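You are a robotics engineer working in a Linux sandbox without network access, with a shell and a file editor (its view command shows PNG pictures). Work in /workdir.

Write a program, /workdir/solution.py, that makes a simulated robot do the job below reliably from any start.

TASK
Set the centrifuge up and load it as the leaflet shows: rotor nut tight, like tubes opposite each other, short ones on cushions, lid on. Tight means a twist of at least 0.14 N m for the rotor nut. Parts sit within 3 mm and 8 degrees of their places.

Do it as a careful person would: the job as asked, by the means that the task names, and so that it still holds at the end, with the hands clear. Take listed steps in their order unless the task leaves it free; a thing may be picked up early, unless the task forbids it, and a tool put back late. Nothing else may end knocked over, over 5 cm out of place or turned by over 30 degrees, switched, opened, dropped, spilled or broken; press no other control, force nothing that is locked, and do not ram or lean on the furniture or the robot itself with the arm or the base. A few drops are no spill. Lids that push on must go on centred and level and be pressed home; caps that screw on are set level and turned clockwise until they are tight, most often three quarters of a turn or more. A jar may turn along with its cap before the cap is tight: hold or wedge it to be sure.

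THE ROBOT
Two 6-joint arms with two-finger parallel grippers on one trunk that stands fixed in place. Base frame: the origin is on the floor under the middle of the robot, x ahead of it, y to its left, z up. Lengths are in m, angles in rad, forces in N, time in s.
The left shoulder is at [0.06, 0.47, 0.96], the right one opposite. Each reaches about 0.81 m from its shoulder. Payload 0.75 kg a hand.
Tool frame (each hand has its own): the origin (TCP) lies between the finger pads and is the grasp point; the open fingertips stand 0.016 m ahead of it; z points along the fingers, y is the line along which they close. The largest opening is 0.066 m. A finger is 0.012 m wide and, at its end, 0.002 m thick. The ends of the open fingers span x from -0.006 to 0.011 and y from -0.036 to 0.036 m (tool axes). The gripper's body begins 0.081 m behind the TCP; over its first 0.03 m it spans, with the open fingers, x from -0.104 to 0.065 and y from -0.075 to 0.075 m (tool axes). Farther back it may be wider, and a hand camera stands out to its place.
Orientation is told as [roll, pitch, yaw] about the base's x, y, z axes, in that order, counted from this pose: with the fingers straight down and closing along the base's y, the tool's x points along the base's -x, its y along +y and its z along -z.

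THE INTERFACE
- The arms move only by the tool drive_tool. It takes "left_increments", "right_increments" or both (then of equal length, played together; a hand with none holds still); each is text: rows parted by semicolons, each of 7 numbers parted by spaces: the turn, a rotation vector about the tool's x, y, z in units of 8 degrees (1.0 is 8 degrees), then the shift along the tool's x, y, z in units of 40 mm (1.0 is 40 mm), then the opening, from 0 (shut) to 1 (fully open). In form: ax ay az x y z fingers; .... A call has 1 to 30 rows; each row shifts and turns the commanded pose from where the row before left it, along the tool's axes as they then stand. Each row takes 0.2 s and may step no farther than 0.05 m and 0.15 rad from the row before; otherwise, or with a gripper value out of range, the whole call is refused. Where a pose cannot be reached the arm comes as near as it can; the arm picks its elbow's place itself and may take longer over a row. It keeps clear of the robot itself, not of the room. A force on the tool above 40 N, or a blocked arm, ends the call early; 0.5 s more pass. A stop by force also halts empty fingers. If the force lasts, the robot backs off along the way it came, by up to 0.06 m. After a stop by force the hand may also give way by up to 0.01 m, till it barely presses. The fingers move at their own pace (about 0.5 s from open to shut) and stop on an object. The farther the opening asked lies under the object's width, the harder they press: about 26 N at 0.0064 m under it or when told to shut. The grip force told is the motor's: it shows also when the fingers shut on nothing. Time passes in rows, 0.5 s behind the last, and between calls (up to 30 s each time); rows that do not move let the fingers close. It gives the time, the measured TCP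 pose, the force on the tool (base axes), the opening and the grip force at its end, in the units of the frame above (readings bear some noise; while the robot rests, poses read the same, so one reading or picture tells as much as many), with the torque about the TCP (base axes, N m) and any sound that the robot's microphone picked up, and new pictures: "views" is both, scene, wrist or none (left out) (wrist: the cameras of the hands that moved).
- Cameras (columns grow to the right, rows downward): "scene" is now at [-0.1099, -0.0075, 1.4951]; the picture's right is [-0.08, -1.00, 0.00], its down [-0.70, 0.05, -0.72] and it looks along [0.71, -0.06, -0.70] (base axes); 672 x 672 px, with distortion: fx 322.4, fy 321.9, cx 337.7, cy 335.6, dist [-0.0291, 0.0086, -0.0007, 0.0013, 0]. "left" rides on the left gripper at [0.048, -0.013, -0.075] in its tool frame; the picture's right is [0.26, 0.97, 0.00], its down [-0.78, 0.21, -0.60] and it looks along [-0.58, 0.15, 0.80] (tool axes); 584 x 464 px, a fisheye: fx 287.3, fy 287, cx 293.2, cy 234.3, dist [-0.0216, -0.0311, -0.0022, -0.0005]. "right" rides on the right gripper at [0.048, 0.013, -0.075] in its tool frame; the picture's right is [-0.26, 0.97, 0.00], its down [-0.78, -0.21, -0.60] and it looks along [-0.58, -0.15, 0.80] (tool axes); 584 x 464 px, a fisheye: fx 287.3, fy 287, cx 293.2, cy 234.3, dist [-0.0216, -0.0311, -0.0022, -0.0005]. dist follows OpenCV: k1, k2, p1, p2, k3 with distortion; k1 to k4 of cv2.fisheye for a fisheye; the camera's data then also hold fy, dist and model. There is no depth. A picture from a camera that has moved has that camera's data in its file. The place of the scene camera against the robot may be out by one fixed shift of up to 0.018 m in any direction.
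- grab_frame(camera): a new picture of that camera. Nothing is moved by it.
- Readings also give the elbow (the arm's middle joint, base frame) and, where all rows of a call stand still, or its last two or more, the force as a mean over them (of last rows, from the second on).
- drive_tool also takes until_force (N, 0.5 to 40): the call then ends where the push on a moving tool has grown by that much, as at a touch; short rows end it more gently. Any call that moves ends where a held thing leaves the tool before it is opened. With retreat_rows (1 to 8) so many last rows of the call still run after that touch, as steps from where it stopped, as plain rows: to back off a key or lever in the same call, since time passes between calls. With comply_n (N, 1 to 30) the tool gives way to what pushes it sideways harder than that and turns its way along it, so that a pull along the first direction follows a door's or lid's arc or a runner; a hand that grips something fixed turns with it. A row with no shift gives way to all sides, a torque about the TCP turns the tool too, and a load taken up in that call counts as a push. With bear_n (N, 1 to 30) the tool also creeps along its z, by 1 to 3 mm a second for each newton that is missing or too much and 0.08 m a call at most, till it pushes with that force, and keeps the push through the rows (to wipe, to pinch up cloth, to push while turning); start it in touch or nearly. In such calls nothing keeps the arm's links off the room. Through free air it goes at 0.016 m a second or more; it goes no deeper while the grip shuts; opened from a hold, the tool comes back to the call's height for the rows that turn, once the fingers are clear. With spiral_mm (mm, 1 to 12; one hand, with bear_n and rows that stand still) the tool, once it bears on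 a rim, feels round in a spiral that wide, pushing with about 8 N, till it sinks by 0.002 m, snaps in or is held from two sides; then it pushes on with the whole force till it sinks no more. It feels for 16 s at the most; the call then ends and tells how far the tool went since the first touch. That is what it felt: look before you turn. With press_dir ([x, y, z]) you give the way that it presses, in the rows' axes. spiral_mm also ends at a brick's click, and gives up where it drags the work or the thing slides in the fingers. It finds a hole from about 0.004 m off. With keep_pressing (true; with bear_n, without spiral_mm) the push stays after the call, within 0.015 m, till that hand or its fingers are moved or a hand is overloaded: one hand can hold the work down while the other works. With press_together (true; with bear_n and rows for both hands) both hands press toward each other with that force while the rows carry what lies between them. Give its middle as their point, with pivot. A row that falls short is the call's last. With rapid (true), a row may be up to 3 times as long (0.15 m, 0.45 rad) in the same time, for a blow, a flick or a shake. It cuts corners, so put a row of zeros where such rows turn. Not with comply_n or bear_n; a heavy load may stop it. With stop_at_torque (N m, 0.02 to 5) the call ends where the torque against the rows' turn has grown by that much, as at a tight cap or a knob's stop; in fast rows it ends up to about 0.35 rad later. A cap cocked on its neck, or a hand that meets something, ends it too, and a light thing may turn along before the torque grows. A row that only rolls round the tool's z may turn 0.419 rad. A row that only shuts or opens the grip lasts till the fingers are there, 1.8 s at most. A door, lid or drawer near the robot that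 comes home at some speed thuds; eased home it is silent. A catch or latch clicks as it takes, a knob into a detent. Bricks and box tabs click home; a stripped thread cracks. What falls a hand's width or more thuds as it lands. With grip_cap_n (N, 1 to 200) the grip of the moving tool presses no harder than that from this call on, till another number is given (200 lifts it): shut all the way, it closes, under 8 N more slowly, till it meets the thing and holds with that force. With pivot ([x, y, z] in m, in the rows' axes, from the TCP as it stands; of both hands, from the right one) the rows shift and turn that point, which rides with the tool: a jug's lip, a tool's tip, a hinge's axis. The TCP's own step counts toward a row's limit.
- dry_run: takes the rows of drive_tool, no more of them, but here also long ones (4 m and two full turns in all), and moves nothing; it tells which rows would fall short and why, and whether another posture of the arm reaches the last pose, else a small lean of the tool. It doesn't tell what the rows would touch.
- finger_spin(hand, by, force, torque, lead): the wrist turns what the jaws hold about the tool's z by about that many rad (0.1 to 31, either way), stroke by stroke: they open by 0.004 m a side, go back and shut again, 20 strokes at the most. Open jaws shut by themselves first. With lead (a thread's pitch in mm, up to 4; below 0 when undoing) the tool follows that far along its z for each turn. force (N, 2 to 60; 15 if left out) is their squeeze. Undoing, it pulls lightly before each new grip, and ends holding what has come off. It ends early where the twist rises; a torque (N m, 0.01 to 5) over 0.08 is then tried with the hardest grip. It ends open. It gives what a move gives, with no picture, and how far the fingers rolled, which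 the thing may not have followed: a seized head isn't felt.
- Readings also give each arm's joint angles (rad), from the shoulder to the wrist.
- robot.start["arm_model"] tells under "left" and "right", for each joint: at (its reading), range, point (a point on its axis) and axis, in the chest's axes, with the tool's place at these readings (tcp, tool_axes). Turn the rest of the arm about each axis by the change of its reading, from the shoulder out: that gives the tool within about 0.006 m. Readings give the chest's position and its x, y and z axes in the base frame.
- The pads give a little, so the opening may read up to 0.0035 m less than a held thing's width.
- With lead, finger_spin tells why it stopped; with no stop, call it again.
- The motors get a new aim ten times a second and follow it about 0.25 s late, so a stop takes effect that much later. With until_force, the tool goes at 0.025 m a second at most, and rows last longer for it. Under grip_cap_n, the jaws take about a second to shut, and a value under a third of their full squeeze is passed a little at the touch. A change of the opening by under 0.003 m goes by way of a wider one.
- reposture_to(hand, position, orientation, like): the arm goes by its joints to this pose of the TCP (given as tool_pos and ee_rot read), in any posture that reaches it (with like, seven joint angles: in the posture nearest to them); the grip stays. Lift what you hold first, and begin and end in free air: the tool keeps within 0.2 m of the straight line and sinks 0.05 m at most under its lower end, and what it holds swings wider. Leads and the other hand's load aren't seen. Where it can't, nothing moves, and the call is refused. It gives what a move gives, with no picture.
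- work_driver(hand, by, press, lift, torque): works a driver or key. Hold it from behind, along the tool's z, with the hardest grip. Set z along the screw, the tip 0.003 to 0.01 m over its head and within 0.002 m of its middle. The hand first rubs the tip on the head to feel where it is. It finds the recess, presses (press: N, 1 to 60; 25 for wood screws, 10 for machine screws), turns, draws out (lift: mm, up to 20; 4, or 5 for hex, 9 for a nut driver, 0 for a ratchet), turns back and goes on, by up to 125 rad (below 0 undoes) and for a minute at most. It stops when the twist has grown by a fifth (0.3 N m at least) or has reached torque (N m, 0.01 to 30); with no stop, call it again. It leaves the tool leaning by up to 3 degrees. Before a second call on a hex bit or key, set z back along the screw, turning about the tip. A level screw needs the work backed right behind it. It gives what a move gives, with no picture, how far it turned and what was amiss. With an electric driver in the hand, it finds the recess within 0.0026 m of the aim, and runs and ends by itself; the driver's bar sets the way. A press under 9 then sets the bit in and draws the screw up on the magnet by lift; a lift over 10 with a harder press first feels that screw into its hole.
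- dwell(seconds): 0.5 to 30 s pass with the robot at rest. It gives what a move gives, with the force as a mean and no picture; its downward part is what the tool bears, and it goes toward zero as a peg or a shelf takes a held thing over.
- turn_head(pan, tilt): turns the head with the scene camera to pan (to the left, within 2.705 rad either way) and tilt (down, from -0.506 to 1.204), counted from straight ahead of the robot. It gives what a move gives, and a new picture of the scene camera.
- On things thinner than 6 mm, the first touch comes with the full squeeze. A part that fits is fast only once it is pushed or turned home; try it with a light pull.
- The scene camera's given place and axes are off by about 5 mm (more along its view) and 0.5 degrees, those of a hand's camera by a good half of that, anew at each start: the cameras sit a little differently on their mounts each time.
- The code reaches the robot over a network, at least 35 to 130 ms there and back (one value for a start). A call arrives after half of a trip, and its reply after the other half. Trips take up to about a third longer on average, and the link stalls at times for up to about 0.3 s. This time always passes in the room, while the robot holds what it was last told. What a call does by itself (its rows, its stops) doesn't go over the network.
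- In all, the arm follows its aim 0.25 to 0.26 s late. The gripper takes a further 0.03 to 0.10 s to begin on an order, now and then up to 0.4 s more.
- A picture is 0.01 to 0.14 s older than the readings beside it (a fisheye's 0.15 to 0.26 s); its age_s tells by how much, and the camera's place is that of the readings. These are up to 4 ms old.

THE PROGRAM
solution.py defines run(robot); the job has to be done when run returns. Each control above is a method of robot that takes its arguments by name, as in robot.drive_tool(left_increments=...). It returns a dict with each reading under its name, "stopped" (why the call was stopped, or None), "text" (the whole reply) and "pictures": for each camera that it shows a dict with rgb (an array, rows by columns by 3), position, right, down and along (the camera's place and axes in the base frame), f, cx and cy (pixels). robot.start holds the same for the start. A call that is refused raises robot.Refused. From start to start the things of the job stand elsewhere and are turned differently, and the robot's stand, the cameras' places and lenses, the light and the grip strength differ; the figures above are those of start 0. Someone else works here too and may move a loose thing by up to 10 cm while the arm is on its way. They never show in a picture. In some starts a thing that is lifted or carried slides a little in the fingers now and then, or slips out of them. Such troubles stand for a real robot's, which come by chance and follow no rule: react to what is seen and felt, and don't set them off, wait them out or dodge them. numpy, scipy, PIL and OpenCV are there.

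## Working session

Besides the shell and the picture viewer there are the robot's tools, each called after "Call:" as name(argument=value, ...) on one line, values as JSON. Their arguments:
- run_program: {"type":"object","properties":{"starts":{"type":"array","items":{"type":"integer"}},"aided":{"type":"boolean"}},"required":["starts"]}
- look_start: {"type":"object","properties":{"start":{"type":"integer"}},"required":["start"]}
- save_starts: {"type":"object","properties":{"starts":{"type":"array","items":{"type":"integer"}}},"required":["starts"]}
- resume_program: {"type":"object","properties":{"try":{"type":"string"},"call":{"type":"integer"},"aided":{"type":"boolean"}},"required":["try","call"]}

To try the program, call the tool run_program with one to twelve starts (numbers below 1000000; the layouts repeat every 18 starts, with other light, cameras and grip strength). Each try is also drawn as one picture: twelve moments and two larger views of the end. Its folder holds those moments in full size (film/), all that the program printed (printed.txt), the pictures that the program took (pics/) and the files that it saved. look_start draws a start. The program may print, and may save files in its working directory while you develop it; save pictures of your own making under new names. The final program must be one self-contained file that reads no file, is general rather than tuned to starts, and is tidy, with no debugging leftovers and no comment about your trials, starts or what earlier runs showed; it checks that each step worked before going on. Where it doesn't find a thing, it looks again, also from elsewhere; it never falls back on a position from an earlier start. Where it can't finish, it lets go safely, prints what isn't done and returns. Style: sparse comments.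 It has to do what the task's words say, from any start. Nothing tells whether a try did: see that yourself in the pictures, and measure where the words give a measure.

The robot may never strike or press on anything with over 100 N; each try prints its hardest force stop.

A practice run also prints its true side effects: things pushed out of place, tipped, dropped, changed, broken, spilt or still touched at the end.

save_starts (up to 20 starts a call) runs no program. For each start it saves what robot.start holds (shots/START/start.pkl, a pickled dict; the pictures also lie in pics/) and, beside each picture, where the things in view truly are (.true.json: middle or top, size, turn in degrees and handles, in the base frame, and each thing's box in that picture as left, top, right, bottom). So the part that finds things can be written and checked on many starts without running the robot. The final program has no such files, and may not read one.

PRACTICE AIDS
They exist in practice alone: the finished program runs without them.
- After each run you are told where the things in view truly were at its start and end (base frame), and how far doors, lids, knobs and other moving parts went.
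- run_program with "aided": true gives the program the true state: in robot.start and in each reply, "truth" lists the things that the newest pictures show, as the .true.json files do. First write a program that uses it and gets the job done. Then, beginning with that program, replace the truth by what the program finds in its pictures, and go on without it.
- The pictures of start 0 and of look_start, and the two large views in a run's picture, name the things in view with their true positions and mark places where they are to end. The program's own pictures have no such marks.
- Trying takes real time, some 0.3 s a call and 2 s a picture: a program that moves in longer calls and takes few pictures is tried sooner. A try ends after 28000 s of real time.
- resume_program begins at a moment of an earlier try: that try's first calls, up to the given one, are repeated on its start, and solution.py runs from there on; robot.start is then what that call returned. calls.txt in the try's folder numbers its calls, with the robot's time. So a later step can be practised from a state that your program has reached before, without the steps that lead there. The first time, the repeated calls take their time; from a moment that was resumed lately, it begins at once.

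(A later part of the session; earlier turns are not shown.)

```bash
cd /workdir; cat src/p2_vision.py src/p3_things.py
```

```text
# ---------------------------------------------------------------- outlines
# An outline has a row for each point: place, direction of travel, and the mix of log colours that is higher on its left.

ANY, DARK = np.zeros(3), np.full(3, -1 / 3)
RED, BLUE, ORANGE = np.array([1, -1, 0]), np.array([-0.5, -0.5, 1]), np.array([1, 0, -1])
YELLOW, PURPLE, GREEN = np.array([0.5, 0.5, -1]), np.array([0.5, -1, 0.5]), np.array([-0.5, 1, -0.5])


def hoop(radius, z, count, colour):
    a = np.arange(count) * 2 * np.pi / count
    c, s, o = np.cos(a), np.sin(a), np.zeros(count)
    return np.column_stack([radius * c, radius * s, o + z, -s, c, o, np.tile(colour, (count, 1))])


def line(a, b, count, colour):
    a, b, t = np.array(a, float), np.array(b, float), (np.arange(count)[:, None] + 0.5) / count
    return np.column_stack([a + t * (b - a), np.tile([*unit(b - a), *colour], (count, 1))])


def placed(T, outline):
    return np.column_stack([carry(T, outline[:, :3]), outline[:, 3:6] @ T[:3, :3].T, outline[:, 6:]])


def behind(points, eye, radius, z0, z1):
    """Which points an upright cylinder at the origin hides from the eye."""
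    P = points[:, :3]
    d = eye - P
    t = (np.array([[z0], [z1]]) - P[:, 2]) / np.where(abs(d[:, 2]) < 1e-9, 1e-9, d[:, 2])
    first, last = np.clip(t.min(0), 0, 1), np.clip(t.max(0), 0, 1)
    nearest = np.clip(-(P[:, :2] * d[:, :2]).sum(1) / ((d[:, :2] ** 2).sum(1) + 1e-12), first, last)
    return (last > first) & (norm(P[:, :2] + nearest[:, None] * d[:, :2]) < radius)


def seen_through(points, eye, radius, z):
    P = points[:, :3]
    crossing = P + ((z - P[:, 2]) / (eye[2] - P[:, 2]))[:, None] * (eye - P)
    return norm(crossing[:, :2]) < radius


def cylinder(eye, radius, z0, z1, colour):
    count = int(np.clip(radius / 0.0004, 20, 60))
    top, foot = hoop(radius, z1, count, colour), hoop(radius, z0, count, colour)
    foot[:, 3:6] *= -1
    rims = []
    for rim, faces_eye in ((top, eye[2] > z1), (foot, eye[2] < z0)):
        rim[:, 3:6] *= 1 if faces_eye else -1
        rims.append(rim[(rim[:, :2] @ eye[:2] < radius ** 2) == faces_eye])
    away = norm(eye[:2])
    if away > 1.3 * radius:
        for sign, za, zb in ((1, z0, z1), (-1, z1, z0)):
            a = np.arctan2(eye[1], eye[0]) + sign * np.arccos(radius / away)
            x, y = radius * np.cos(a), radius * np.sin(a)
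            rims.append(line([x, y, za], [x, y, zb], int((z1 - z0) / 0.003) + 2, colour))
    return np.vstack(rims)


def stack(cylinders, marks=()):
    """The outline of cylinders on one axis, with rings marked on their top faces."""
    def outline(eye):
        found = []
        for i, piece in enumerate(cylinders):
            E = cylinder(eye, *piece)
            for radius, z0, z1, _ in cylinders[:i] + cylinders[i + 1:]:
                E = E[~behind(E, eye, radius + 0.3 * MM, z0 - 0.3 * MM, z1 + 0.3 * MM)]
            found.append(E)
        found += [hoop(radius, z, 20, colour) for radius, z, colour in marks if eye[2] - z > 0.35 * norm(eye)]
        return np.vstack(found)
    return outline


# ---------------------------------------------------------------- pictures

class Blob:
    """The middle and the half axes of a convex patch in a picture."""

    def __init__(self, points):
        m = cv2.moments(cv2.convexHull(np.asarray(points, np.float32)))
        self.area = m['m00'] + 1e-9
        self.middle = np.array([m['m10'], m['m01']]) / self.area
        values, vectors = np.linalg.eigh(np.array([[m['mu20'], m['mu11']], [m['mu11'], m['mu02']]]) / self.area)
        self.axes = vectors * (2 * np.sqrt(abs(values))) @ vectors.T


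class View:
    def __init__(self, picture, white=1.0):
        self.rgb = cv2.GaussianBlur(picture['rgb'].astype(np.float32) / np.float32(white), (0, 0), 0.7)
        self.size = np.array(self.rgb.shape[1::-1])
        self.fisheye, self.k = picture['model'] == 'fisheye', np.array(picture['dist'], float)
        self.f, self.c = np.array([picture['f'], picture['fy']]), np.array([picture['cx'], picture['cy']])
        u, _, vt = np.linalg.svd(np.column_stack([picture['right'], picture['down'], picture['along']]))
        self.T = move(picture['position'])
        self.T[:3, :3] = u @ vt
        self.blind = np.ones(self.rgb.shape[:2], np.uint8)
        self.blind[3:-3, 3:-3] = 0
        if self.fisheye:
            rows, columns = np.indices(self.blind.shape)
            self.blind[np.hypot(columns - self.c[0], rows - self.c[1]) > 280] = 1
        self.slopes, self.patches = None, {}

    def lens(self, X):
        k = self.k
        if self.fisheye:
            r = np.hypot(X[..., 0], X[..., 1]) + 1e-12
            t = np.minimum(np.arctan2(r, X[..., 2]), 1.3)
            return X[..., :2] * (t * np.polyval([*k[::-1], 1], t * t) / r)[..., None] * self.f + self.c
        x, y = np.moveaxis(np.clip(X[..., :2] / np.maximum(X[..., 2:], 1e-3), -2, 2), -1, 0)
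        r2 = x * x + y * y
        d = np.polyval([k[4], k[1], k[0], 1], r2)
        return np.stack([x * d + 2 * k[2] * x * y + k[3] * (r2 + 2 * x * x),
                         y * d + 2 * k[3] * x * y + k[2] * (r2 + 2 * y * y)], -1) * self.f + self.c

    def project(self, points):
        return self.lens((points - pos(self.T)) @ self.T[:3, :3])

    def ray(self, uv):
        m = (np.asarray(uv, float) - self.c) / self.f
        guess = m.copy()
        for _ in range(10):
            r = norm(guess)[..., None] + 1e-12
            X = np.concatenate([guess * np.sin(r) / r, np.cos(r)] if self.fisheye else [guess, r * 0 + 1], -1)
            guess = guess + m - (self.lens(X) - self.c) / self.f
        return unit(X) @ self.T[:3, :3].T

    def on_level(self, uv, z):
        d = self.ray(uv)
        return pos(self.T) + d * ((z - self.T[2, 3]) / np.minimum(d[..., 2:], -1e-3))

    def at(self, image, uv):
        i = np.clip(np.rint(uv).astype(int), 0, self.size - 1)
        return image[i[..., 1], i[..., 0]]

    def paint(self, image, hulls, grow=0):
        for points in hulls:
            hull = cv2.convexHull(np.rint(self.project(points) * 8).astype(np.int32))
            cv2.fillConvexPoly(image, hull, 1, shift=3)
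            if grow:
                cv2.polylines(image, [hull], True, 1, 2 * grow + 1, shift=3)
        return image

    def mask(self, hue):
        """Where the picture has a hue (in degrees from red toward blue) or, for None, is black."""
        log = np.log(self.rgb + 14)
        strength, angle = cv2.cartToPolar(log[..., 0] - log[..., 1], log[..., 2] - log[..., 1])
        if hue is None:
            grey, width = cv2.max(cv2.max(self.rgb[..., 0], self.rgb[..., 1]), self.rgb[..., 2]), 31 if self.fisheye else 7
            around = cv2.morphologyEx(cv2.resize(grey, None, fx=0.25, fy=0.25), cv2.MORPH_CLOSE, np.ones((width, width)))
            grey = grey / np.clip(cv2.resize(around, tuple(self.size)), 1, 170)
            found = (grey < 0.5) & (strength < 0.3) & (self.blind == 0)
            labels = cv2.connectedComponents(found.astype(np.uint8))[1]
            return (np.bincount(labels[found & (grey < 0.36)], minlength=labels.max() + 1) > 1)[labels]
        return (np.cos(angle - hue * DEG) > np.cos(22 * DEG)) & (strength > (0.42 if hue > 90 else 0.27)) & (self.blind == 0)

    def blobs(self, hue):
        if hue not in self.patches:
            contours = cv2.findContours(self.mask(hue).astype(np.uint8), cv2.RETR_LIST, cv2.CHAIN_APPROX_SIMPLE)[0]
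            self.patches[hue] = [Blob((c + [[0.4, 0], [-0.4, 0], [0, 0.4], [0, -0.4]]).reshape(-1, 2))
                                 for c in contours if cv2.contourArea(c, True) < -5]
        return self.patches[hue]

    def normals(self, E):
        uv = self.project(E[:, :3])
        t = unit(self.project(E[:, :3] + 1e-4 * E[:, 3:6]) - uv)
        return uv, np.column_stack([-t[:, 1], t[:, 0]])

    def outline(self, shape, T):
        E = placed(T, shape(carry(inv(T), pos(self.T))))
        return E[self.at(self.blind, self.project(E[:, :3])) == 0]

    def without(self, hulls):
        """The same picture, blind where some things stand in the way."""
        view = copy.copy(self)
        view.blind, view.slopes, view.patches = self.paint(self.blind.copy(), hulls, 2), None, {}
        return view

    def snap(self, uv, normal, colour, span):
        """The offset along each normal to the nearest strong edge of the right kind, and whether there is one."""
        s = np.arange(-span - 2.5, span + 2.51, 0.5)
        where = (uv[:, None] + s[:, None] * normal[:, None]).astype(np.float32)
        rgb = cv2.remap(self.rgb, where, None, cv2.INTER_CUBIC, borderMode=cv2.BORDER_REPLICATE)
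        log = np.log(np.maximum(rgb, 0) + 14)
        fall, s, i = log[:, :-2] - log[:, 2:], s[1:-1], np.arange(len(uv))
        fall = np.where(colour.any(1)[:, None], (fall * colour[:, None]).sum(2), abs(fall).mean(2))
        peak, inner = np.zeros_like(fall), fall[:, 3:-3]
        peak[:, 3:-3] = inner * ((inner >= fall[:, 4:-2]) & (inner >= fall[:, 2:-4]))
        j = np.clip((np.minimum(peak, 0.2) * np.exp(-0.75 * (s / span) ** 2)).argmax(1), 3, len(s) - 4)
        strong, steep = peak[i, j] > 0.03, norm(rgb[:, 2:] - rgb[:, :-2])
        j += np.stack([steep[i, j + k] for k in range(-2, 3)]).argmax(0) - 2
        a, b, c = steep[i, j - 1], steep[i, j], steep[i, j + 1]
        offset = s[j] + 0.5 * np.clip(0.5 * (a - c) / np.minimum(a - 2 * b + c, -1e-6), -1, 1)
        return offset, strong & (self.at(self.blind, uv + offset[:, None] * normal) == 0)

    def agreement(self, E, motions):
        """How well an outline lies on blurred edges of the picture after each of many rigid motions."""
        if self.slopes is None:
            log = cv2.GaussianBlur(np.log(self.rgb + 14), (0, 0), 2.0 if self.fisheye else 1.2)
            self.slopes = np.stack(np.gradient(log, axis=(1, 0)), 2) * (self.blind == 0)[..., None, None]
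        points = carry(motions, E[:, :3])
        uv = self.project(points)
        t = unit(self.project(points + 1e-4 * (carry(motions, E[:, 3:6]) - pos(motions)[:, None])) - uv)
        slope = self.at(self.slopes, uv)
        fall = slope[..., 0, :] * t[..., 1:] - slope[..., 1, :] * t[..., :1]
        fall = np.where(E[:, 6:].any(1), (fall * E[:, 6:]).sum(-1), abs(fall).mean(-1) * 0.6)
        return np.clip(fall, -0.04, 0.06).sum(1)


def grid(*ranges):
    """All twists made of the given values for the three turns and three shifts."""
    v = np.array(list(itertools.product(*map(np.atleast_1d, ranges))), float)
    T = move(v[:, 3:])
    T[:, :3, :3] = Rotation.from_rotvec(v[:, :3]).as_matrix()
    return T


def steps(reach, step):
    return np.arange(-round(reach / step), round(reach / step) + 1) * step


def search(views, shape, T, twists, about=None):
    about = T if about is None else about
    motions = about @ twists @ inv(about)
    outlines = [view.outline(shape, T) for view in views]
    stride = 1 + sum(map(len, outlines)) // 130 if len(motions) > 2000 else 1
    score = np.concatenate([sum(view.agreement(E[::stride], motions[i:i + 1000]) for view, E in zip(views, outlines))
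                            for i in range(0, len(motions), 1000)])
    return motions[score.argmax()] @ T


def fit(views, shape, T, sigma, about=None, spans=(6, 4, 3, 2, 2), prior=None):
    """Moves a shape onto the edges in the pictures. Returns its pose and the share of its outline that was matched."""
    prior = T if prior is None else prior
    about = prior if about is None else about
    sigma, rest = np.maximum(sigma, 1e-6), inv(about) @ prior
    x, matched = untwist(inv(about) @ T @ inv(rest)), 0.0
    for span in spans:
        T = about @ twist(x) @ rest
        nudges = np.array([about @ twist(x + d) @ rest @ inv(T) for d in 1e-5 * np.eye(6)])
        J, r, visible = [np.zeros((0, 6))], [np.zeros(0)], 0
        for view in views:
            E = view.outline(shape, T)
            if len(E):
                uv, normal = view.normals(E)
                offset, found = view.snap(uv, normal, E[:, 6:], span)
                J.append(((view.project(carry(nudges, E[:, :3])) - uv) * normal).sum(2).T[found] / 1e-5)
                r.append(offset[found])
                visible += len(E)
        J, r, d = np.vstack(J), np.concatenate(r), np.zeros(6)
        for k in range(6):
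            w = 4 / (1 + ((J @ d - r) / max(0.7, span / (1 + k / 2))) ** 2) ** 2
            d = np.linalg.solve(J.T @ (J * w[:, None]) + np.diag(sigma ** -2), J.T @ (w * r) - x / sigma ** 2)
        x = x + d
        matched = (abs(J @ d - r) < 1).sum() / max(visible, 15)
    return about @ twist(x) @ rest, matched


def spread(turns, shifts):
    return np.concatenate([np.broadcast_to(turns, 3) * DEG, np.broadcast_to(shifts, 3) * MM])


# ---------------------------------------------------------------- the hand

STROKE = 0.066
# Sections of a finger, in mm: z, the span of x, and the span of y counted outward from half the opening.
FINGER = np.array([[16.5, -1, 8.5, -0.6, 1.5], [0, -7, 12, 1, 8.6], [-18, -13.5, 15.5, 2.8, 16.3], [-36, -20, 19, 4.5, 24],
                   [-48, -24.5, 28, 5, 28], [-57, -27, 27, 6, 28], [-81, -22, 22, 6, 28]]) * MM
FINGER_EDGES = np.array([[[-2.2, -0.25, 12.0], [-24.9, 6.0, -50.8]], [[3.05, -0.63, 15.34], [0.09, -0.61, 15.48]],
                         [[15.5, 17.0, -19.4], [8.57, 2.24, 15.2]], [[0.51, 1.87, -7.15], [-14.0, 5.8, -47.5]],
                         [[6.53, 3.76, -23.7], [3.19, 1.79, -5.76]]]) * MM


def finger_outline(eye):
    found = []
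    for sign in (1, -1):
        for (a, b), count in zip((FINGER_EDGES + [0, STROKE / 2, 0]) * [1, sign, 1], (20, 5, 16, 14, 10)):
            found.append(line(a, b, count, sign * DARK))
    return np.vstack(found)


def finger_hulls(opening):
    corners = np.array([[[x, y + opening / 2, z] for x in (x0, x1) for y in (y0, y1)] for z, x0, x1, y0, y1 in FINGER])
    return [corners[i:i + 2].reshape(-1, 3) * [1, sign, 1] for i in range(len(FINGER) - 1) for sign in (1, -1)]


def body_boxes(side):
    y = 14.5 * MIRROR[side]
    return np.array([[[-24, -75, -111], [24, 75, -81]], [[24, y - 12, -98], [67, y + 12, -71]],
                     [[-104, -32, -145], [-50, 32, -103]], [[-50, -24, -145], [34, 24, -111]],
                     [[-36, -36, -235], [36, 36, -145]]]) * MM


def hand_hulls(side, opening):
    return finger_hulls(opening) + [np.array(list(itertools.product(*box.T))) for box in body_boxes(side)]


def hand_points(side, opening):
    """Points on the hand's surface, closer together toward the fingertips."""
    found = []
    for z in np.array([16.5, 11, 4, -4, -13, -23, -34, -46, -58, -70]) * MM:
        x0, x1, y0, y1 = (np.interp(-z, -FINGER[:, 0], column) for column in FINGER.T[1:])
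        found += [[x, sign * (y + opening / 2), z] for x in np.linspace(x0, x1, int((x1 - x0) / 0.012) + 3)
                  for y in (y0, y1) for sign in (1, -1)]
    for low, high in body_boxes(side):
        P = np.array(list(itertools.product(*(np.linspace(a, b, int((b - a) / 0.022) + 2) for a, b in zip(low, high)))))
        found += list(P[((P == low) | (P == high)).any(1)])
    return np.array(found)


# ---------------------------------------------------------------- the centrifuge, from its spindle's axis at the table

DECK, LEDGE, BOWL_FLOOR, BASE_TOP, SHAFT_TOP, STUD_TOP = 0.1007, 0.0944, 0.0308, 0.0418, 0.088, 0.108
RECESS, BOWL, BASE = 0.1052, 0.0969, 0.0236
BODY_MIDDLE, BODY_HALF = np.array([-0.025, 0]), np.array([0.145, 0.12])


def rim_outline(eye):
    recess, ledge = hoop(RECESS, DECK, 90, DARK), hoop(BOWL, LEDGE, 90, DARK)
    return np.vstack([recess[recess[:, :2] @ eye[:2] < 0.9 * RECESS ** 2],
                      ledge[(ledge[:, :2] @ eye[:2] < 0.9 * BOWL ** 2) & seen_through(ledge, eye, RECESS - 2 * MM, DECK)]])


def label_outline(eye):
    corners = [[x, y, DECK] for x, y in ((-0.158, -0.1047), (-0.1184, -0.1047), (-0.1184, 0.1047), (-0.158, 0.1047))]
    return np.vstack([line(corners[i], corners[(i + 1) % 4], (8, 30)[i % 2], DARK) for i in range(4)])


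def machine_outline(eye):
    inside = np.vstack([hoop(BOWL, BOWL_FLOOR, 90, -DARK), cylinder(eye, BASE, BOWL_FLOOR, BASE_TOP, DARK)])
    inside = inside[seen_through(inside, eye, RECESS - 2 * MM, DECK) & seen_through(inside, eye, BOWL - 2 * MM, LEDGE)]
    return np.vstack([rim_outline(eye), label_outline(eye), inside])


def machine_gap(P):
    r, z = norm(P[:, :2]), P[:, 2]
    body = box_gap(*(abs(P[:, :2] - BODY_MIDDLE) - BODY_HALF).T, z - DECK)
    hollow = np.minimum(box_gap(r - BOWL, BOWL_FLOOR - z), box_gap(r - RECESS, LEDGE - z))
    spindle = [box_gap(r - radius, z - top) for radius, top in ((BASE, BASE_TOP), (0.0064, SHAFT_TOP), (0.003, STUD_TOP))]
    return np.min([np.maximum(body, -hollow), *spindle], 0)


# ---------------------------------------------------------------- the leaflet, from the middle of its lower edge

CARD_HALF, CARD_HEIGHT, CARD_LEAN = 0.21, 0.312, ry(20 * DEG)


def leaflet_outline(eye):
    corners = carry(CARD_LEAN, [[0, y * CARD_HALF, z * CARD_HEIGHT] for y, z in ((-1, 0), (-1, 1), (1, 1), (1, 0))])
    return np.vstack([line(corners[i], corners[(i + 1) % 4], 25, ORANGE if i == 3 else -DARK) for i in range(4)])


def leaflet_gap(P):
    x, y, z = (P @ CARD_LEAN[:3, :3]).T
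    return box_gap(-x, abs(y) - CARD_HALF, z - CARD_HEIGHT)


# ---------------------------------------------------------------- the rotor, with a hole on its x axis

HUB, HUB_TOP, LEAN = 0.0185, 0.040, 30 * DEG
MOUTH = move(0.0519, 0, 0.0363) @ ry(-LEAN)


def rotor_outline(eye):
    def side(point):
        return point * [1, 0, 1] - [0, point[0] * np.tan(30 * DEG), 0], point + [0, point[0] * np.tan(30 * DEG), 0]

    crest, skirt = carry(MOUTH, [[0.0196, 0, 0], [0.0196, 0, -0.014]])
    found = [hoop(HUB, HUB_TOP, 36, ANY)]
    for k in range(6):
        facet = rz(k * 60 * DEG)
        local = carry(inv(facet), eye)
        x, _, z = carry(inv(MOUTH), local)
        pieces = [line(*side(np.array([0.0059, 0, HUB_TOP])), 3, ANY)]
        if x > 0.0196:
            pieces.append(line(*side(skirt), 14, BLUE))
        elif z > 0.01:
            pieces.append(line(*side(crest), 14, BLUE))
        if z > 0.35 * norm(local - pos(MOUTH)):
            hole = placed(MOUTH, hoop(0.0102, 0, 24, ANY))
            pieces.append(hole[~behind(hole, local, HUB + MM, 0.02, HUB_TOP)])
        found.append(placed(facet, np.vstack(pieces)))
    return np.vstack(found)


def rotor_gap(P):
    r, z = norm(P[:, :2]), P[:, 2]
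    out = np.max(abs(P[:, :2] @ [[1, 0.5, -0.5], [0, 0.866, 0.866]]), 1)
    funnel = np.maximum((z - MOUTH[2, 3] - (out - MOUTH[0, 3]) * np.tan(LEAN)) * np.cos(LEAN), z - 0.046)
    return np.minimum(np.max([funnel, out - 0.076, -z], 0), np.max([r - HUB, z - HUB_TOP, -z], 0))


# ---------------------------------------------------------------- the trays

TRAY_HALF, TRAY_FLOOR, TRAY_RIM, HOLDER_TOP = np.array([0.155, 0.125]), 0.004, 0.010, 0.028
HOLDERS = [move(0.128, y, 0) for y in np.linspace(-0.1, 0.1, 6)]


def tray_outline(eye):
    corners = [[x * TRAY_HALF[0], y * TRAY_HALF[1], TRAY_RIM] for x, y in ((-1, -1), (1, -1), (1, 1), (-1, 1))]
    return np.vstack([line(corners[i], corners[(i + 1) % 4], 25, ORANGE) for i in range(4)]
                     + [placed(T, hoop(0.01, HOLDER_TOP, 8, ANY)) for T in HOLDERS])


def tray_gap(P):
    rim = box_gap(abs((abs(P[:, :2]) - TRAY_HALF).max(1) + 2 * MM) - 2 * MM, P[:, 2] - TRAY_RIM)
    off = np.hypot(P[:, 0] - HOLDERS[0][0, 3], P[:, 1] - np.clip(P[:, 1] - wrap(P[:, 1] - 0.02, 0.04), -0.1, 0.1))
    return np.minimum(rim, box_gap(off - 0.0133, P[:, 2] - HOLDER_TOP))


def box_gap(*beyond):
    return norm(np.maximum(np.stack(beyond, -1), 0)) + np.minimum(np.max(beyond, 0), 0)


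# ---------------------------------------------------------------- the parts

class Kind:
    """A sort of part: cylinders (radius, bottom, top, colour), and where the fingers take it (height, radius)."""

    def __init__(self, name, count, hue, cylinders, grip, marks=(), outline=None, lies=False):
        self.name, self.count, self.hue, self.cylinders, self.lies = name, count, hue, cylinders, lies
        self.grip_height, self.grip_radius = grip
        self.outline = outline or stack(cylinders, marks)
        self.radius, self.length = max(c[0] for c in cylinders), max(c[2] for c in cylinders)
        self.hulls = [np.vstack([hoop(r, z, 12, ANY)[:, :3] for z in (z0, z1)]) for r, z0, z1, _ in cylinders]
        self.patch = np.vstack([hull for hull, c in zip(self.hulls, cylinders) if c[3].any()])
        self.middle = np.array([0, 0, (self.patch[:, 2].min() + self.patch[:, 2].max()) / 2])

    def gap(self, P):
        if self is ROTOR:
            return rotor_gap(P)
        r, z = norm(P[:, :2]), P[:, 2]
        return np.min([box_gap(r - radius, z - z1, z0 - z) for radius, z0, z1, _ in self.cylinders], 0)


def tube(name, hue, colour, length):
    cylinders = [(0.006, 0.004, length - 0.016, ANY), (0.0079, length - 0.016, length, colour)]
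    return Kind(name, 2, hue, cylinders, (length - 0.007, 0.0079), lies=True)


KNOB = [(0.0100, 0.035, 0.0465, ANY), (0.0158, 0.0465, 0.060, DARK)]


def lid_outline(eye):
    rims = np.vstack([hoop(0.1034, 0.035, 70, ANY), hoop(0.1024, 0, 70, ANY)])
    return np.vstack([stack(KNOB)(eye), rims[~behind(rims, eye, 0.018, 0.035, 0.062)]])


RING = Kind('damper ring', 1, -41, [(0.0177, 0, 0.010, ORANGE)], (0.006, 0.0177), [(0.0077, 0.010, ANY)])
ROTOR = Kind('rotor', 1, 120, [(0.080, 0.032, 0.048, BLUE)], (0.034, HUB), outline=rotor_outline)
NUT = Kind('rotor nut', 1, None, [(0.0141, 0.0035, 0.0165, DARK)], (0.011, 0.0141),
           [(0.0078, 0.0175, ORANGE), (0.0034, 0.0175, DARK)])
SLEEVE = Kind('sleeve', 6, 4, [(0.0087, 0, 0.0585, RED), (0.0116, 0.0585, 0.066, RED)], (0.062, 0.0116),
              [(0.008, 0.066, DARK)], lies=True)
CUSHION = Kind('cushion', 2, None, [(0.0064, 0.0004, 0.0197, DARK)], (0.017, 0.0064), lies=True)
GREEN_TUBE = tube('green tube', -148, GREEN, 0.0627)
PURPLE_TUBE = tube('purple tube', 57, PURPLE, 0.0827)
YELLOW_TUBE = tube('yellow tube', -84, YELLOW, 0.0827)
LID = Kind('lid', 1, None, [(0.1034, 0, 0.035, ANY)] + KNOB, (0.054, 0.0158), outline=lid_outline)
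KINDS = [ROTOR, SLEEVE, RING, LID, NUT, YELLOW_TUBE, PURPLE_TUBE, GREEN_TUBE, CUSHION]


class Part:
    def __init__(self, kind, T):
        self.kind, self.T, self.seated = kind, T, False

    def middle(self):
        return carry(self.T, self.kind.middle)

    def lying(self):
        return axis(self.T)[2] < 0.7

    def hulls(self):
        return [carry(self.T, hull) for hull in self.kind.hulls]
```

```bash
cd /workdir; cat src/p5_bench.py src/p6_plan.py
```

```text
# ---------------------------------------------------------------- what stands on the table

def likeness(view, kind, T):
    """How well the best blob of a picture fits a part in a pose, and that blob."""
    middle = carry(T, kind.middle)
    blobs = view.blobs(kind.hue)
    if not blobs or view.at(view.blind, view.project(middle)):
        return 0.0, None
    expected = Blob(view.project(carry(T, kind.patch)))
    size = np.linalg.norm(expected.axes)
    leeway = view.f[0] * (0.012 + 0.005 / norm(middle - pos(view.T))) + 0.15 * size
    misfits = [(norm(b.middle - expected.middle) / leeway) ** 2
               + (np.linalg.norm(b.axes - expected.axes) / (0.16 * size + 0.5)) ** 2 for b in blobs]
    return np.exp(-min(misfits)) * min(1, size / 8), blobs[int(np.argmin(misfits))]


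class Bench:
    def __init__(self):
        self.machine, self.leaflet, self.trays, self.parts = Part(None, None), None, [], []

    def all(self, kind, seated=False):
        return [p for p in self.parts if p.kind is kind and p.seated == seated]

    def floor(self, points):
        """The height of the surface under points."""
        height = np.zeros(np.shape(points)[:-1])
        for tray in self.trays:
            height[(abs(carry(inv(tray), points)[..., :2]) < TRAY_HALF).all(-1)] = TRAY_FLOOR
        P = carry(inv(self.machine.T), points)[..., :2]
        height[(abs(P - BODY_MIDDLE) < BODY_HALF).all(-1)] = DECK
        height[norm(P) < BOWL] = SHAFT_TOP if self.all(ROTOR, True) else BOWL_FLOOR
        return TABLE + height

    def gap(self, points, without=None, limit=0.03):
        """How far points are from everything but the table top, up to a limit."""
        P = np.reshape(points, (-1, 3))
        gap = np.minimum(box_gap(P[:, 0] - 0.17, P[:, 2] - 0.9), limit)
        if self.leaflet is not None:
            gap = np.minimum(gap, leaflet_gap(carry(inv(self.leaflet), P)))
        low = np.flatnonzero(P[:, 2] < TABLE + 0.165 + limit)
        solids = ([(self.machine.T, 0.24, machine_gap)] + [(tray, 0.2, tray_gap) for tray in self.trays]
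                  + [(p.T, np.hypot(p.kind.radius, p.kind.length), p.kind.gap) for p in self.parts if p is not without])
        P = P[low]
        squares = (P ** 2).sum(1)
        for T, reach, solid in solids:
            near = squares - 2 * P @ pos(T) + pos(T) @ pos(T) < (reach + limit) ** 2
            if near.any():
                gap[low[near]] = np.minimum(gap[low[near]], solid(carry(inv(T), P[near])))
        return gap.reshape(np.shape(points)[:-1])

    def landmark(self, eye):
        """The outline of the centrifuge, with its rotor once that is in."""
        rotor = self.all(ROTOR, True)
        if not rotor:
            return machine_outline(eye)
        T = inv(self.machine.T) @ rotor[0].T
        E = placed(T, rotor_outline(carry(inv(T), eye)))
        return np.vstack([rim_outline(eye), label_outline(eye), E[seen_through(E, eye, RECESS - 2 * MM, DECK)]])

    def in_sight(self, view, point, without=None):
        return (not view.at(view.blind, view.project(point))
                and self.gap(np.linspace(point, pos(view.T), 60), without).min() > 0)

    def guesses(self, view, blob, kind):
        """Poses in which a part could rest so as to show as a blob."""
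        rests = [(kind.middle[2], [np.eye(4)])]
        if kind.lies:
            rests.append((kind.radius, rz(np.arange(12 if kind.length > 0.03 else 6) * 30 * DEG) @ ry(np.pi / 2)))
        for (height, turns), level in itertools.product(rests, (0, TRAY_FLOOR, BOWL_FLOOR, SHAFT_TOP, DECK)):
            P = view.on_level(blob.middle, TABLE + level + height)
            size = blob.area * (norm(P - pos(view.T)) / view.f[0]) ** 2 / (np.ptp(kind.patch[:, 0]) * np.ptp(kind.patch, axis=0)[1:])
            if (size.max() > 0.4 and size.min() < 2 and abs(self.floor(P) - TABLE - level) < MM and 0.23 < P[0] < 0.85
                    and (level == SHAFT_TOP or self.gap(P) > min(kind.grip_radius, height) / 2)):
                for R in turns:
                    T = move(P) @ R @ move(-kind.middle)
                    yield move(P - view.on_level(Blob(view.project(carry(T, kind.patch))).middle, P[2])) @ T

    def find(self, views, kind, least):
        """Adds the parts of a kind that the pictures show and that are not yet known."""
        known = [likeness(view, p.kind, p.T) for view in views for p in self.parts if p.kind.hue == kind.hue]
        used, options, found = {blob for score, blob in known if score > 0.1}, [], []
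        for view in views:
            for blob in view.blobs(kind.hue):
                guesses = [] if blob in used else [(likeness(view, kind, T)[0], T) for T in self.guesses(view, blob, kind)]
                guesses.sort(key=lambda guess: -guess[0] * (1 + axis(guess[1])[2]))
                options += [(T, [likeness(v, kind, T) for v in views]) for score, T in guesses[:3] if score > 0.25]
        while options:
            scores = [sum(s for s, blob in marks if blob not in used) * (0.75 + 0.25 * axis(T)[2]) for T, marks in options]
            T, marks = options.pop(int(np.argmax(scores)))
            surplus = sum(p.kind is kind for p in self.parts) >= kind.count
            if max(scores) < least * (1 + 0.1 * len(views) * surplus):
                break
            part = Part(kind, T)
            seen = [(v, blob) for v, (s, blob) in zip(views, marks) if s > 0.1 and blob not in used]
            used |= {blob for _, blob in seen}
            matched = self.refine(sorted((v for v, _ in seen), key=lambda v: norm(pos(v.T) - pos(T)))[:3], part, 6 * MM)
            part.score = max(scores), matched  #D
            if self.gap(part.middle()) > 2 * MM or self.floor(part.middle()) == TABLE + SHAFT_TOP:
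                self.parts.append(part)
                found.append(part)
        return found

    def refine(self, views, part, reach):
        """Fits a resting part to pictures. Returns the share of its outline that was matched."""
        kind, about, shifts = part.kind, move(part.middle()), steps(reach, max(reach / 6, 1.5 * MM))
        if part.lying():
            part.T = search(views, kind.outline, part.T, grid(0, 0, steps(np.pi, 0.1), shifts[::2], shifts[::2], 0), about)
        turns = steps(0.52, 0.08) if kind is ROTOR else 0
        T = search(views, kind.outline, part.T, grid(0, 0, turns, shifts, shifts, 0), about)
        sway = 5 if kind is ROTOR or part.lying() else 1.5
        part.T, matched = fit(views, kind.outline, T, spread([sway, sway, 10], [5, 5, 1.5]), move(carry(T, kind.middle)))
        return matched


# ---------------------------------------------------------------- choosing grips, ways and viewpoints

PAD = np.array([0.0037, 0, 0.0115])
TILTS, TURNS = steps(90 * DEG, 5 * DEG), np.arange(24) * 15 * DEG
GAPE, SLIP, FEASIBLE = 0.014, 0.008, 12
CARRY_HEIGHT = TABLE + 0.14


class Seat:
    """Where a part belongs; how far up its axis from there it starts to go in; how far up it is let go."""

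    def __init__(self, kind, host, T, entry, release):
        self.kind, self.host, self.local, self.entry, self.release = kind, host, T, entry, release
        self.costs = {}

    def pose(self, height=0.0):
        return self.host.T @ self.local @ move(0, 0, height)


def grips(kind):
    """The tool in a part's frame, for all tilts about the line of the pads and all turns round the part."""
    return move(0, 0, kind.grip_height) @ rz(TURNS) @ ry(np.pi - TILTS[:, None]) @ move(-PAD)


def strain(q):
    nearness = np.minimum(q - LOW, HIGH - q)
    cost = 3 * np.exp(-np.maximum(nearness, 0) / 0.08).sum(-1) + 0.1 * abs(q[..., 3]) + 0.05 * abs(q[..., 5])
    return np.where(nearness.min(-1) > 0, cost, np.inf)


def standoff(T):
    """The pose from which the camera sees a grip's place from clear above everything."""
    back = T @ move(0, 0, -min(0.1 / max(-axis(T)[2], 0.1), 0.17))
    return move(0, 0, max(0.02, CARRY_HEIGHT + 0.02 - back[2, 3])) @ back


class Planner:
    def __init__(self, bench):
        self.bench = bench

    def crowding(self, arm, poses, opening, without=None):
        """Grows from 0 to 10 as the hand's margin to its surroundings is used up."""
        P = hand_points(arm.side, opening)
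        margin = 3 * MM + 0.08 * np.minimum(0.0165 - P[:, 2], 0.12)
        W = carry(poses, P)
        gap = np.minimum(self.bench.gap(W, without), W[..., 2] - TABLE + 2 * MM)
        return 10 * np.maximum(1 - gap / margin, 0).max(-1) ** 2

    def cost(self, arm, stages, opening, without=None):
        cost = np.max([strain(arm.joints(T)) for T in stages], 0)
        for T in stages:
            hopeful = cost < FEASIBLE
            if hopeful.any():
                cost[hopeful] += self.crowding(arm, T[hopeful], opening, without)
        return cost

    def grasps(self, part):
        T = part.T @ grips(part.kind)
        tips = carry(T, finger_hulls(2 * part.kind.grip_radius + GAPE)[0][:4])[..., 2].min(-1)
        return move(0, 0, np.clip(self.bench.floor(part.middle()) + 2 * MM - tips, 0, 4 * MM)) @ T

    def pick_costs(self, arm, part):
        T = self.grasps(part)
        cost = self.cost(arm, [T], 2 * part.kind.grip_radius + GAPE, part) + 0.3 * strain(arm.joints(move(0, 0, 0.06) @ T))
        return cost + 30 * np.maximum(abs(T[..., 2, 1]) - abs(axis(part.T)[2]) * 0.2, 0) ** 2

    def place_costs(self, arm, seat, holds, without):
        stages = [seat.pose(height) @ holds for height in (seat.release, seat.entry + 0.012)]
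        return self.cost(arm, stages, 2 * seat.kind.grip_radius + SLIP, without)

    def grip(self, arm, part, seat):
        """The cost and the tool pose of the best grip that takes a part to a seat."""
        if arm.side not in seat.costs:
            cost = self.place_costs(arm, seat, grips(part.kind), part)
            period = 4 if part.kind is ROTOR else 1
            seat.costs[arm.side] = np.tile(cost.reshape(len(TILTS), -1, period).min(1), len(TURNS) // period)
        T = self.grasps(part)
        cost = seat.costs[arm.side] + (TILTS[:, None] / DEG / 50) ** 2 + (TILTS[:, None] < -0.1)
        if cost.min() < FEASIBLE:
            cost = cost + self.pick_costs(arm, part) + 0.05 * abs(arm.joints(T) - arm.q).sum(-1)
        best = np.unravel_index(cost.argmin(), cost.shape)
        return cost[best], T[best]

    def apart(self, arm, q, other, other_q):
        """The gap between two arms for each of the first one's postures, against all of the other's."""
        def cloud(a, joints):
            hand = carry(a.pose(joints), hand_points(a.side, a.opening)[::7])
            return np.concatenate([hand, a.forearm(joints)], 1), np.repeat([0.01, 0.045], [hand.shape[1], 7])

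        (P, r), (Q, s) = cloud(arm, np.atleast_2d(q)), cloud(other, np.atleast_2d(other_q))
        return np.array([(cdist(points, Q.reshape(-1, 3)) - r[:, None] - np.tile(s, len(Q))).min() for points in P])

    def headroom(self, arm, q):
        P = hand_points(arm.side, max(arm.opening, arm.grip * STROKE))[::2]
        if arm.held:
            P = np.vstack([P, carry(arm.hold, np.vstack(arm.held.kind.hulls) * 1.0)])
        W = carry(arm.pose(q), P)
        return np.minimum(self.bench.gap(W, arm.held), W[..., 2] - TABLE - 0.09).min(-1)

    def way(self, arm, goal):
        """Joint angles from here to a goal, arching as high as needed to clear everything."""
        s = np.linspace(0, 1, int(abs(goal - arm.q).max() / 0.06) + 4)[:, None]
        options = []
        for rise in (0, 0.08, 0.16, 0.28, 0.45):
            path = arm.q + s * (goal - arm.q) - rise * np.sqrt(4 * s * (1 - s)) * np.eye(6)[1]
            room = self.headroom(arm, path)
            options.append((room[1:-1].min(), path[1:]))
            if options[-1][0] >= min(0.025, room[0] - MM, room[-1] - MM):
                break
        return max(options, key=lambda option: option[0])[1]

    def viewpoints(self, arm, target, distance):
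        """Postures that show a point from clear above the table, and how steeply each looks down."""
        toward = target - SHOULDER[arm.side]
        turn, tilt, roll = np.array(list(itertools.product(steps(0.6, 0.3), np.arange(-0.45, 1.3, 0.15), steps(2.6, 0.65)))).T
        R = aim(np.arctan2(toward[1], toward[0]) + turn, tilt) @ rz(roll)
        C = R @ arm.mount @ rx(0.12)
        q = arm.joints(move(target - pos(C) - distance * axis(C)) @ R)
        good = (slack(q) > 0.05) & (axis(C)[:, 2] < -0.5)
        P = carry(arm.pose(q[good]), hand_points(arm.side, STROKE)[::5])
        good[good] = ((P[..., 2].min(1) > CARRY_HEIGHT) & (self.bench.gap(P).min(1) > 0.029)
                      & (abs(P[..., 1]).max(1) < max(0.58, abs(target[1]) + 0.08)))
        return q[good], -axis(C)[good, 2]
```

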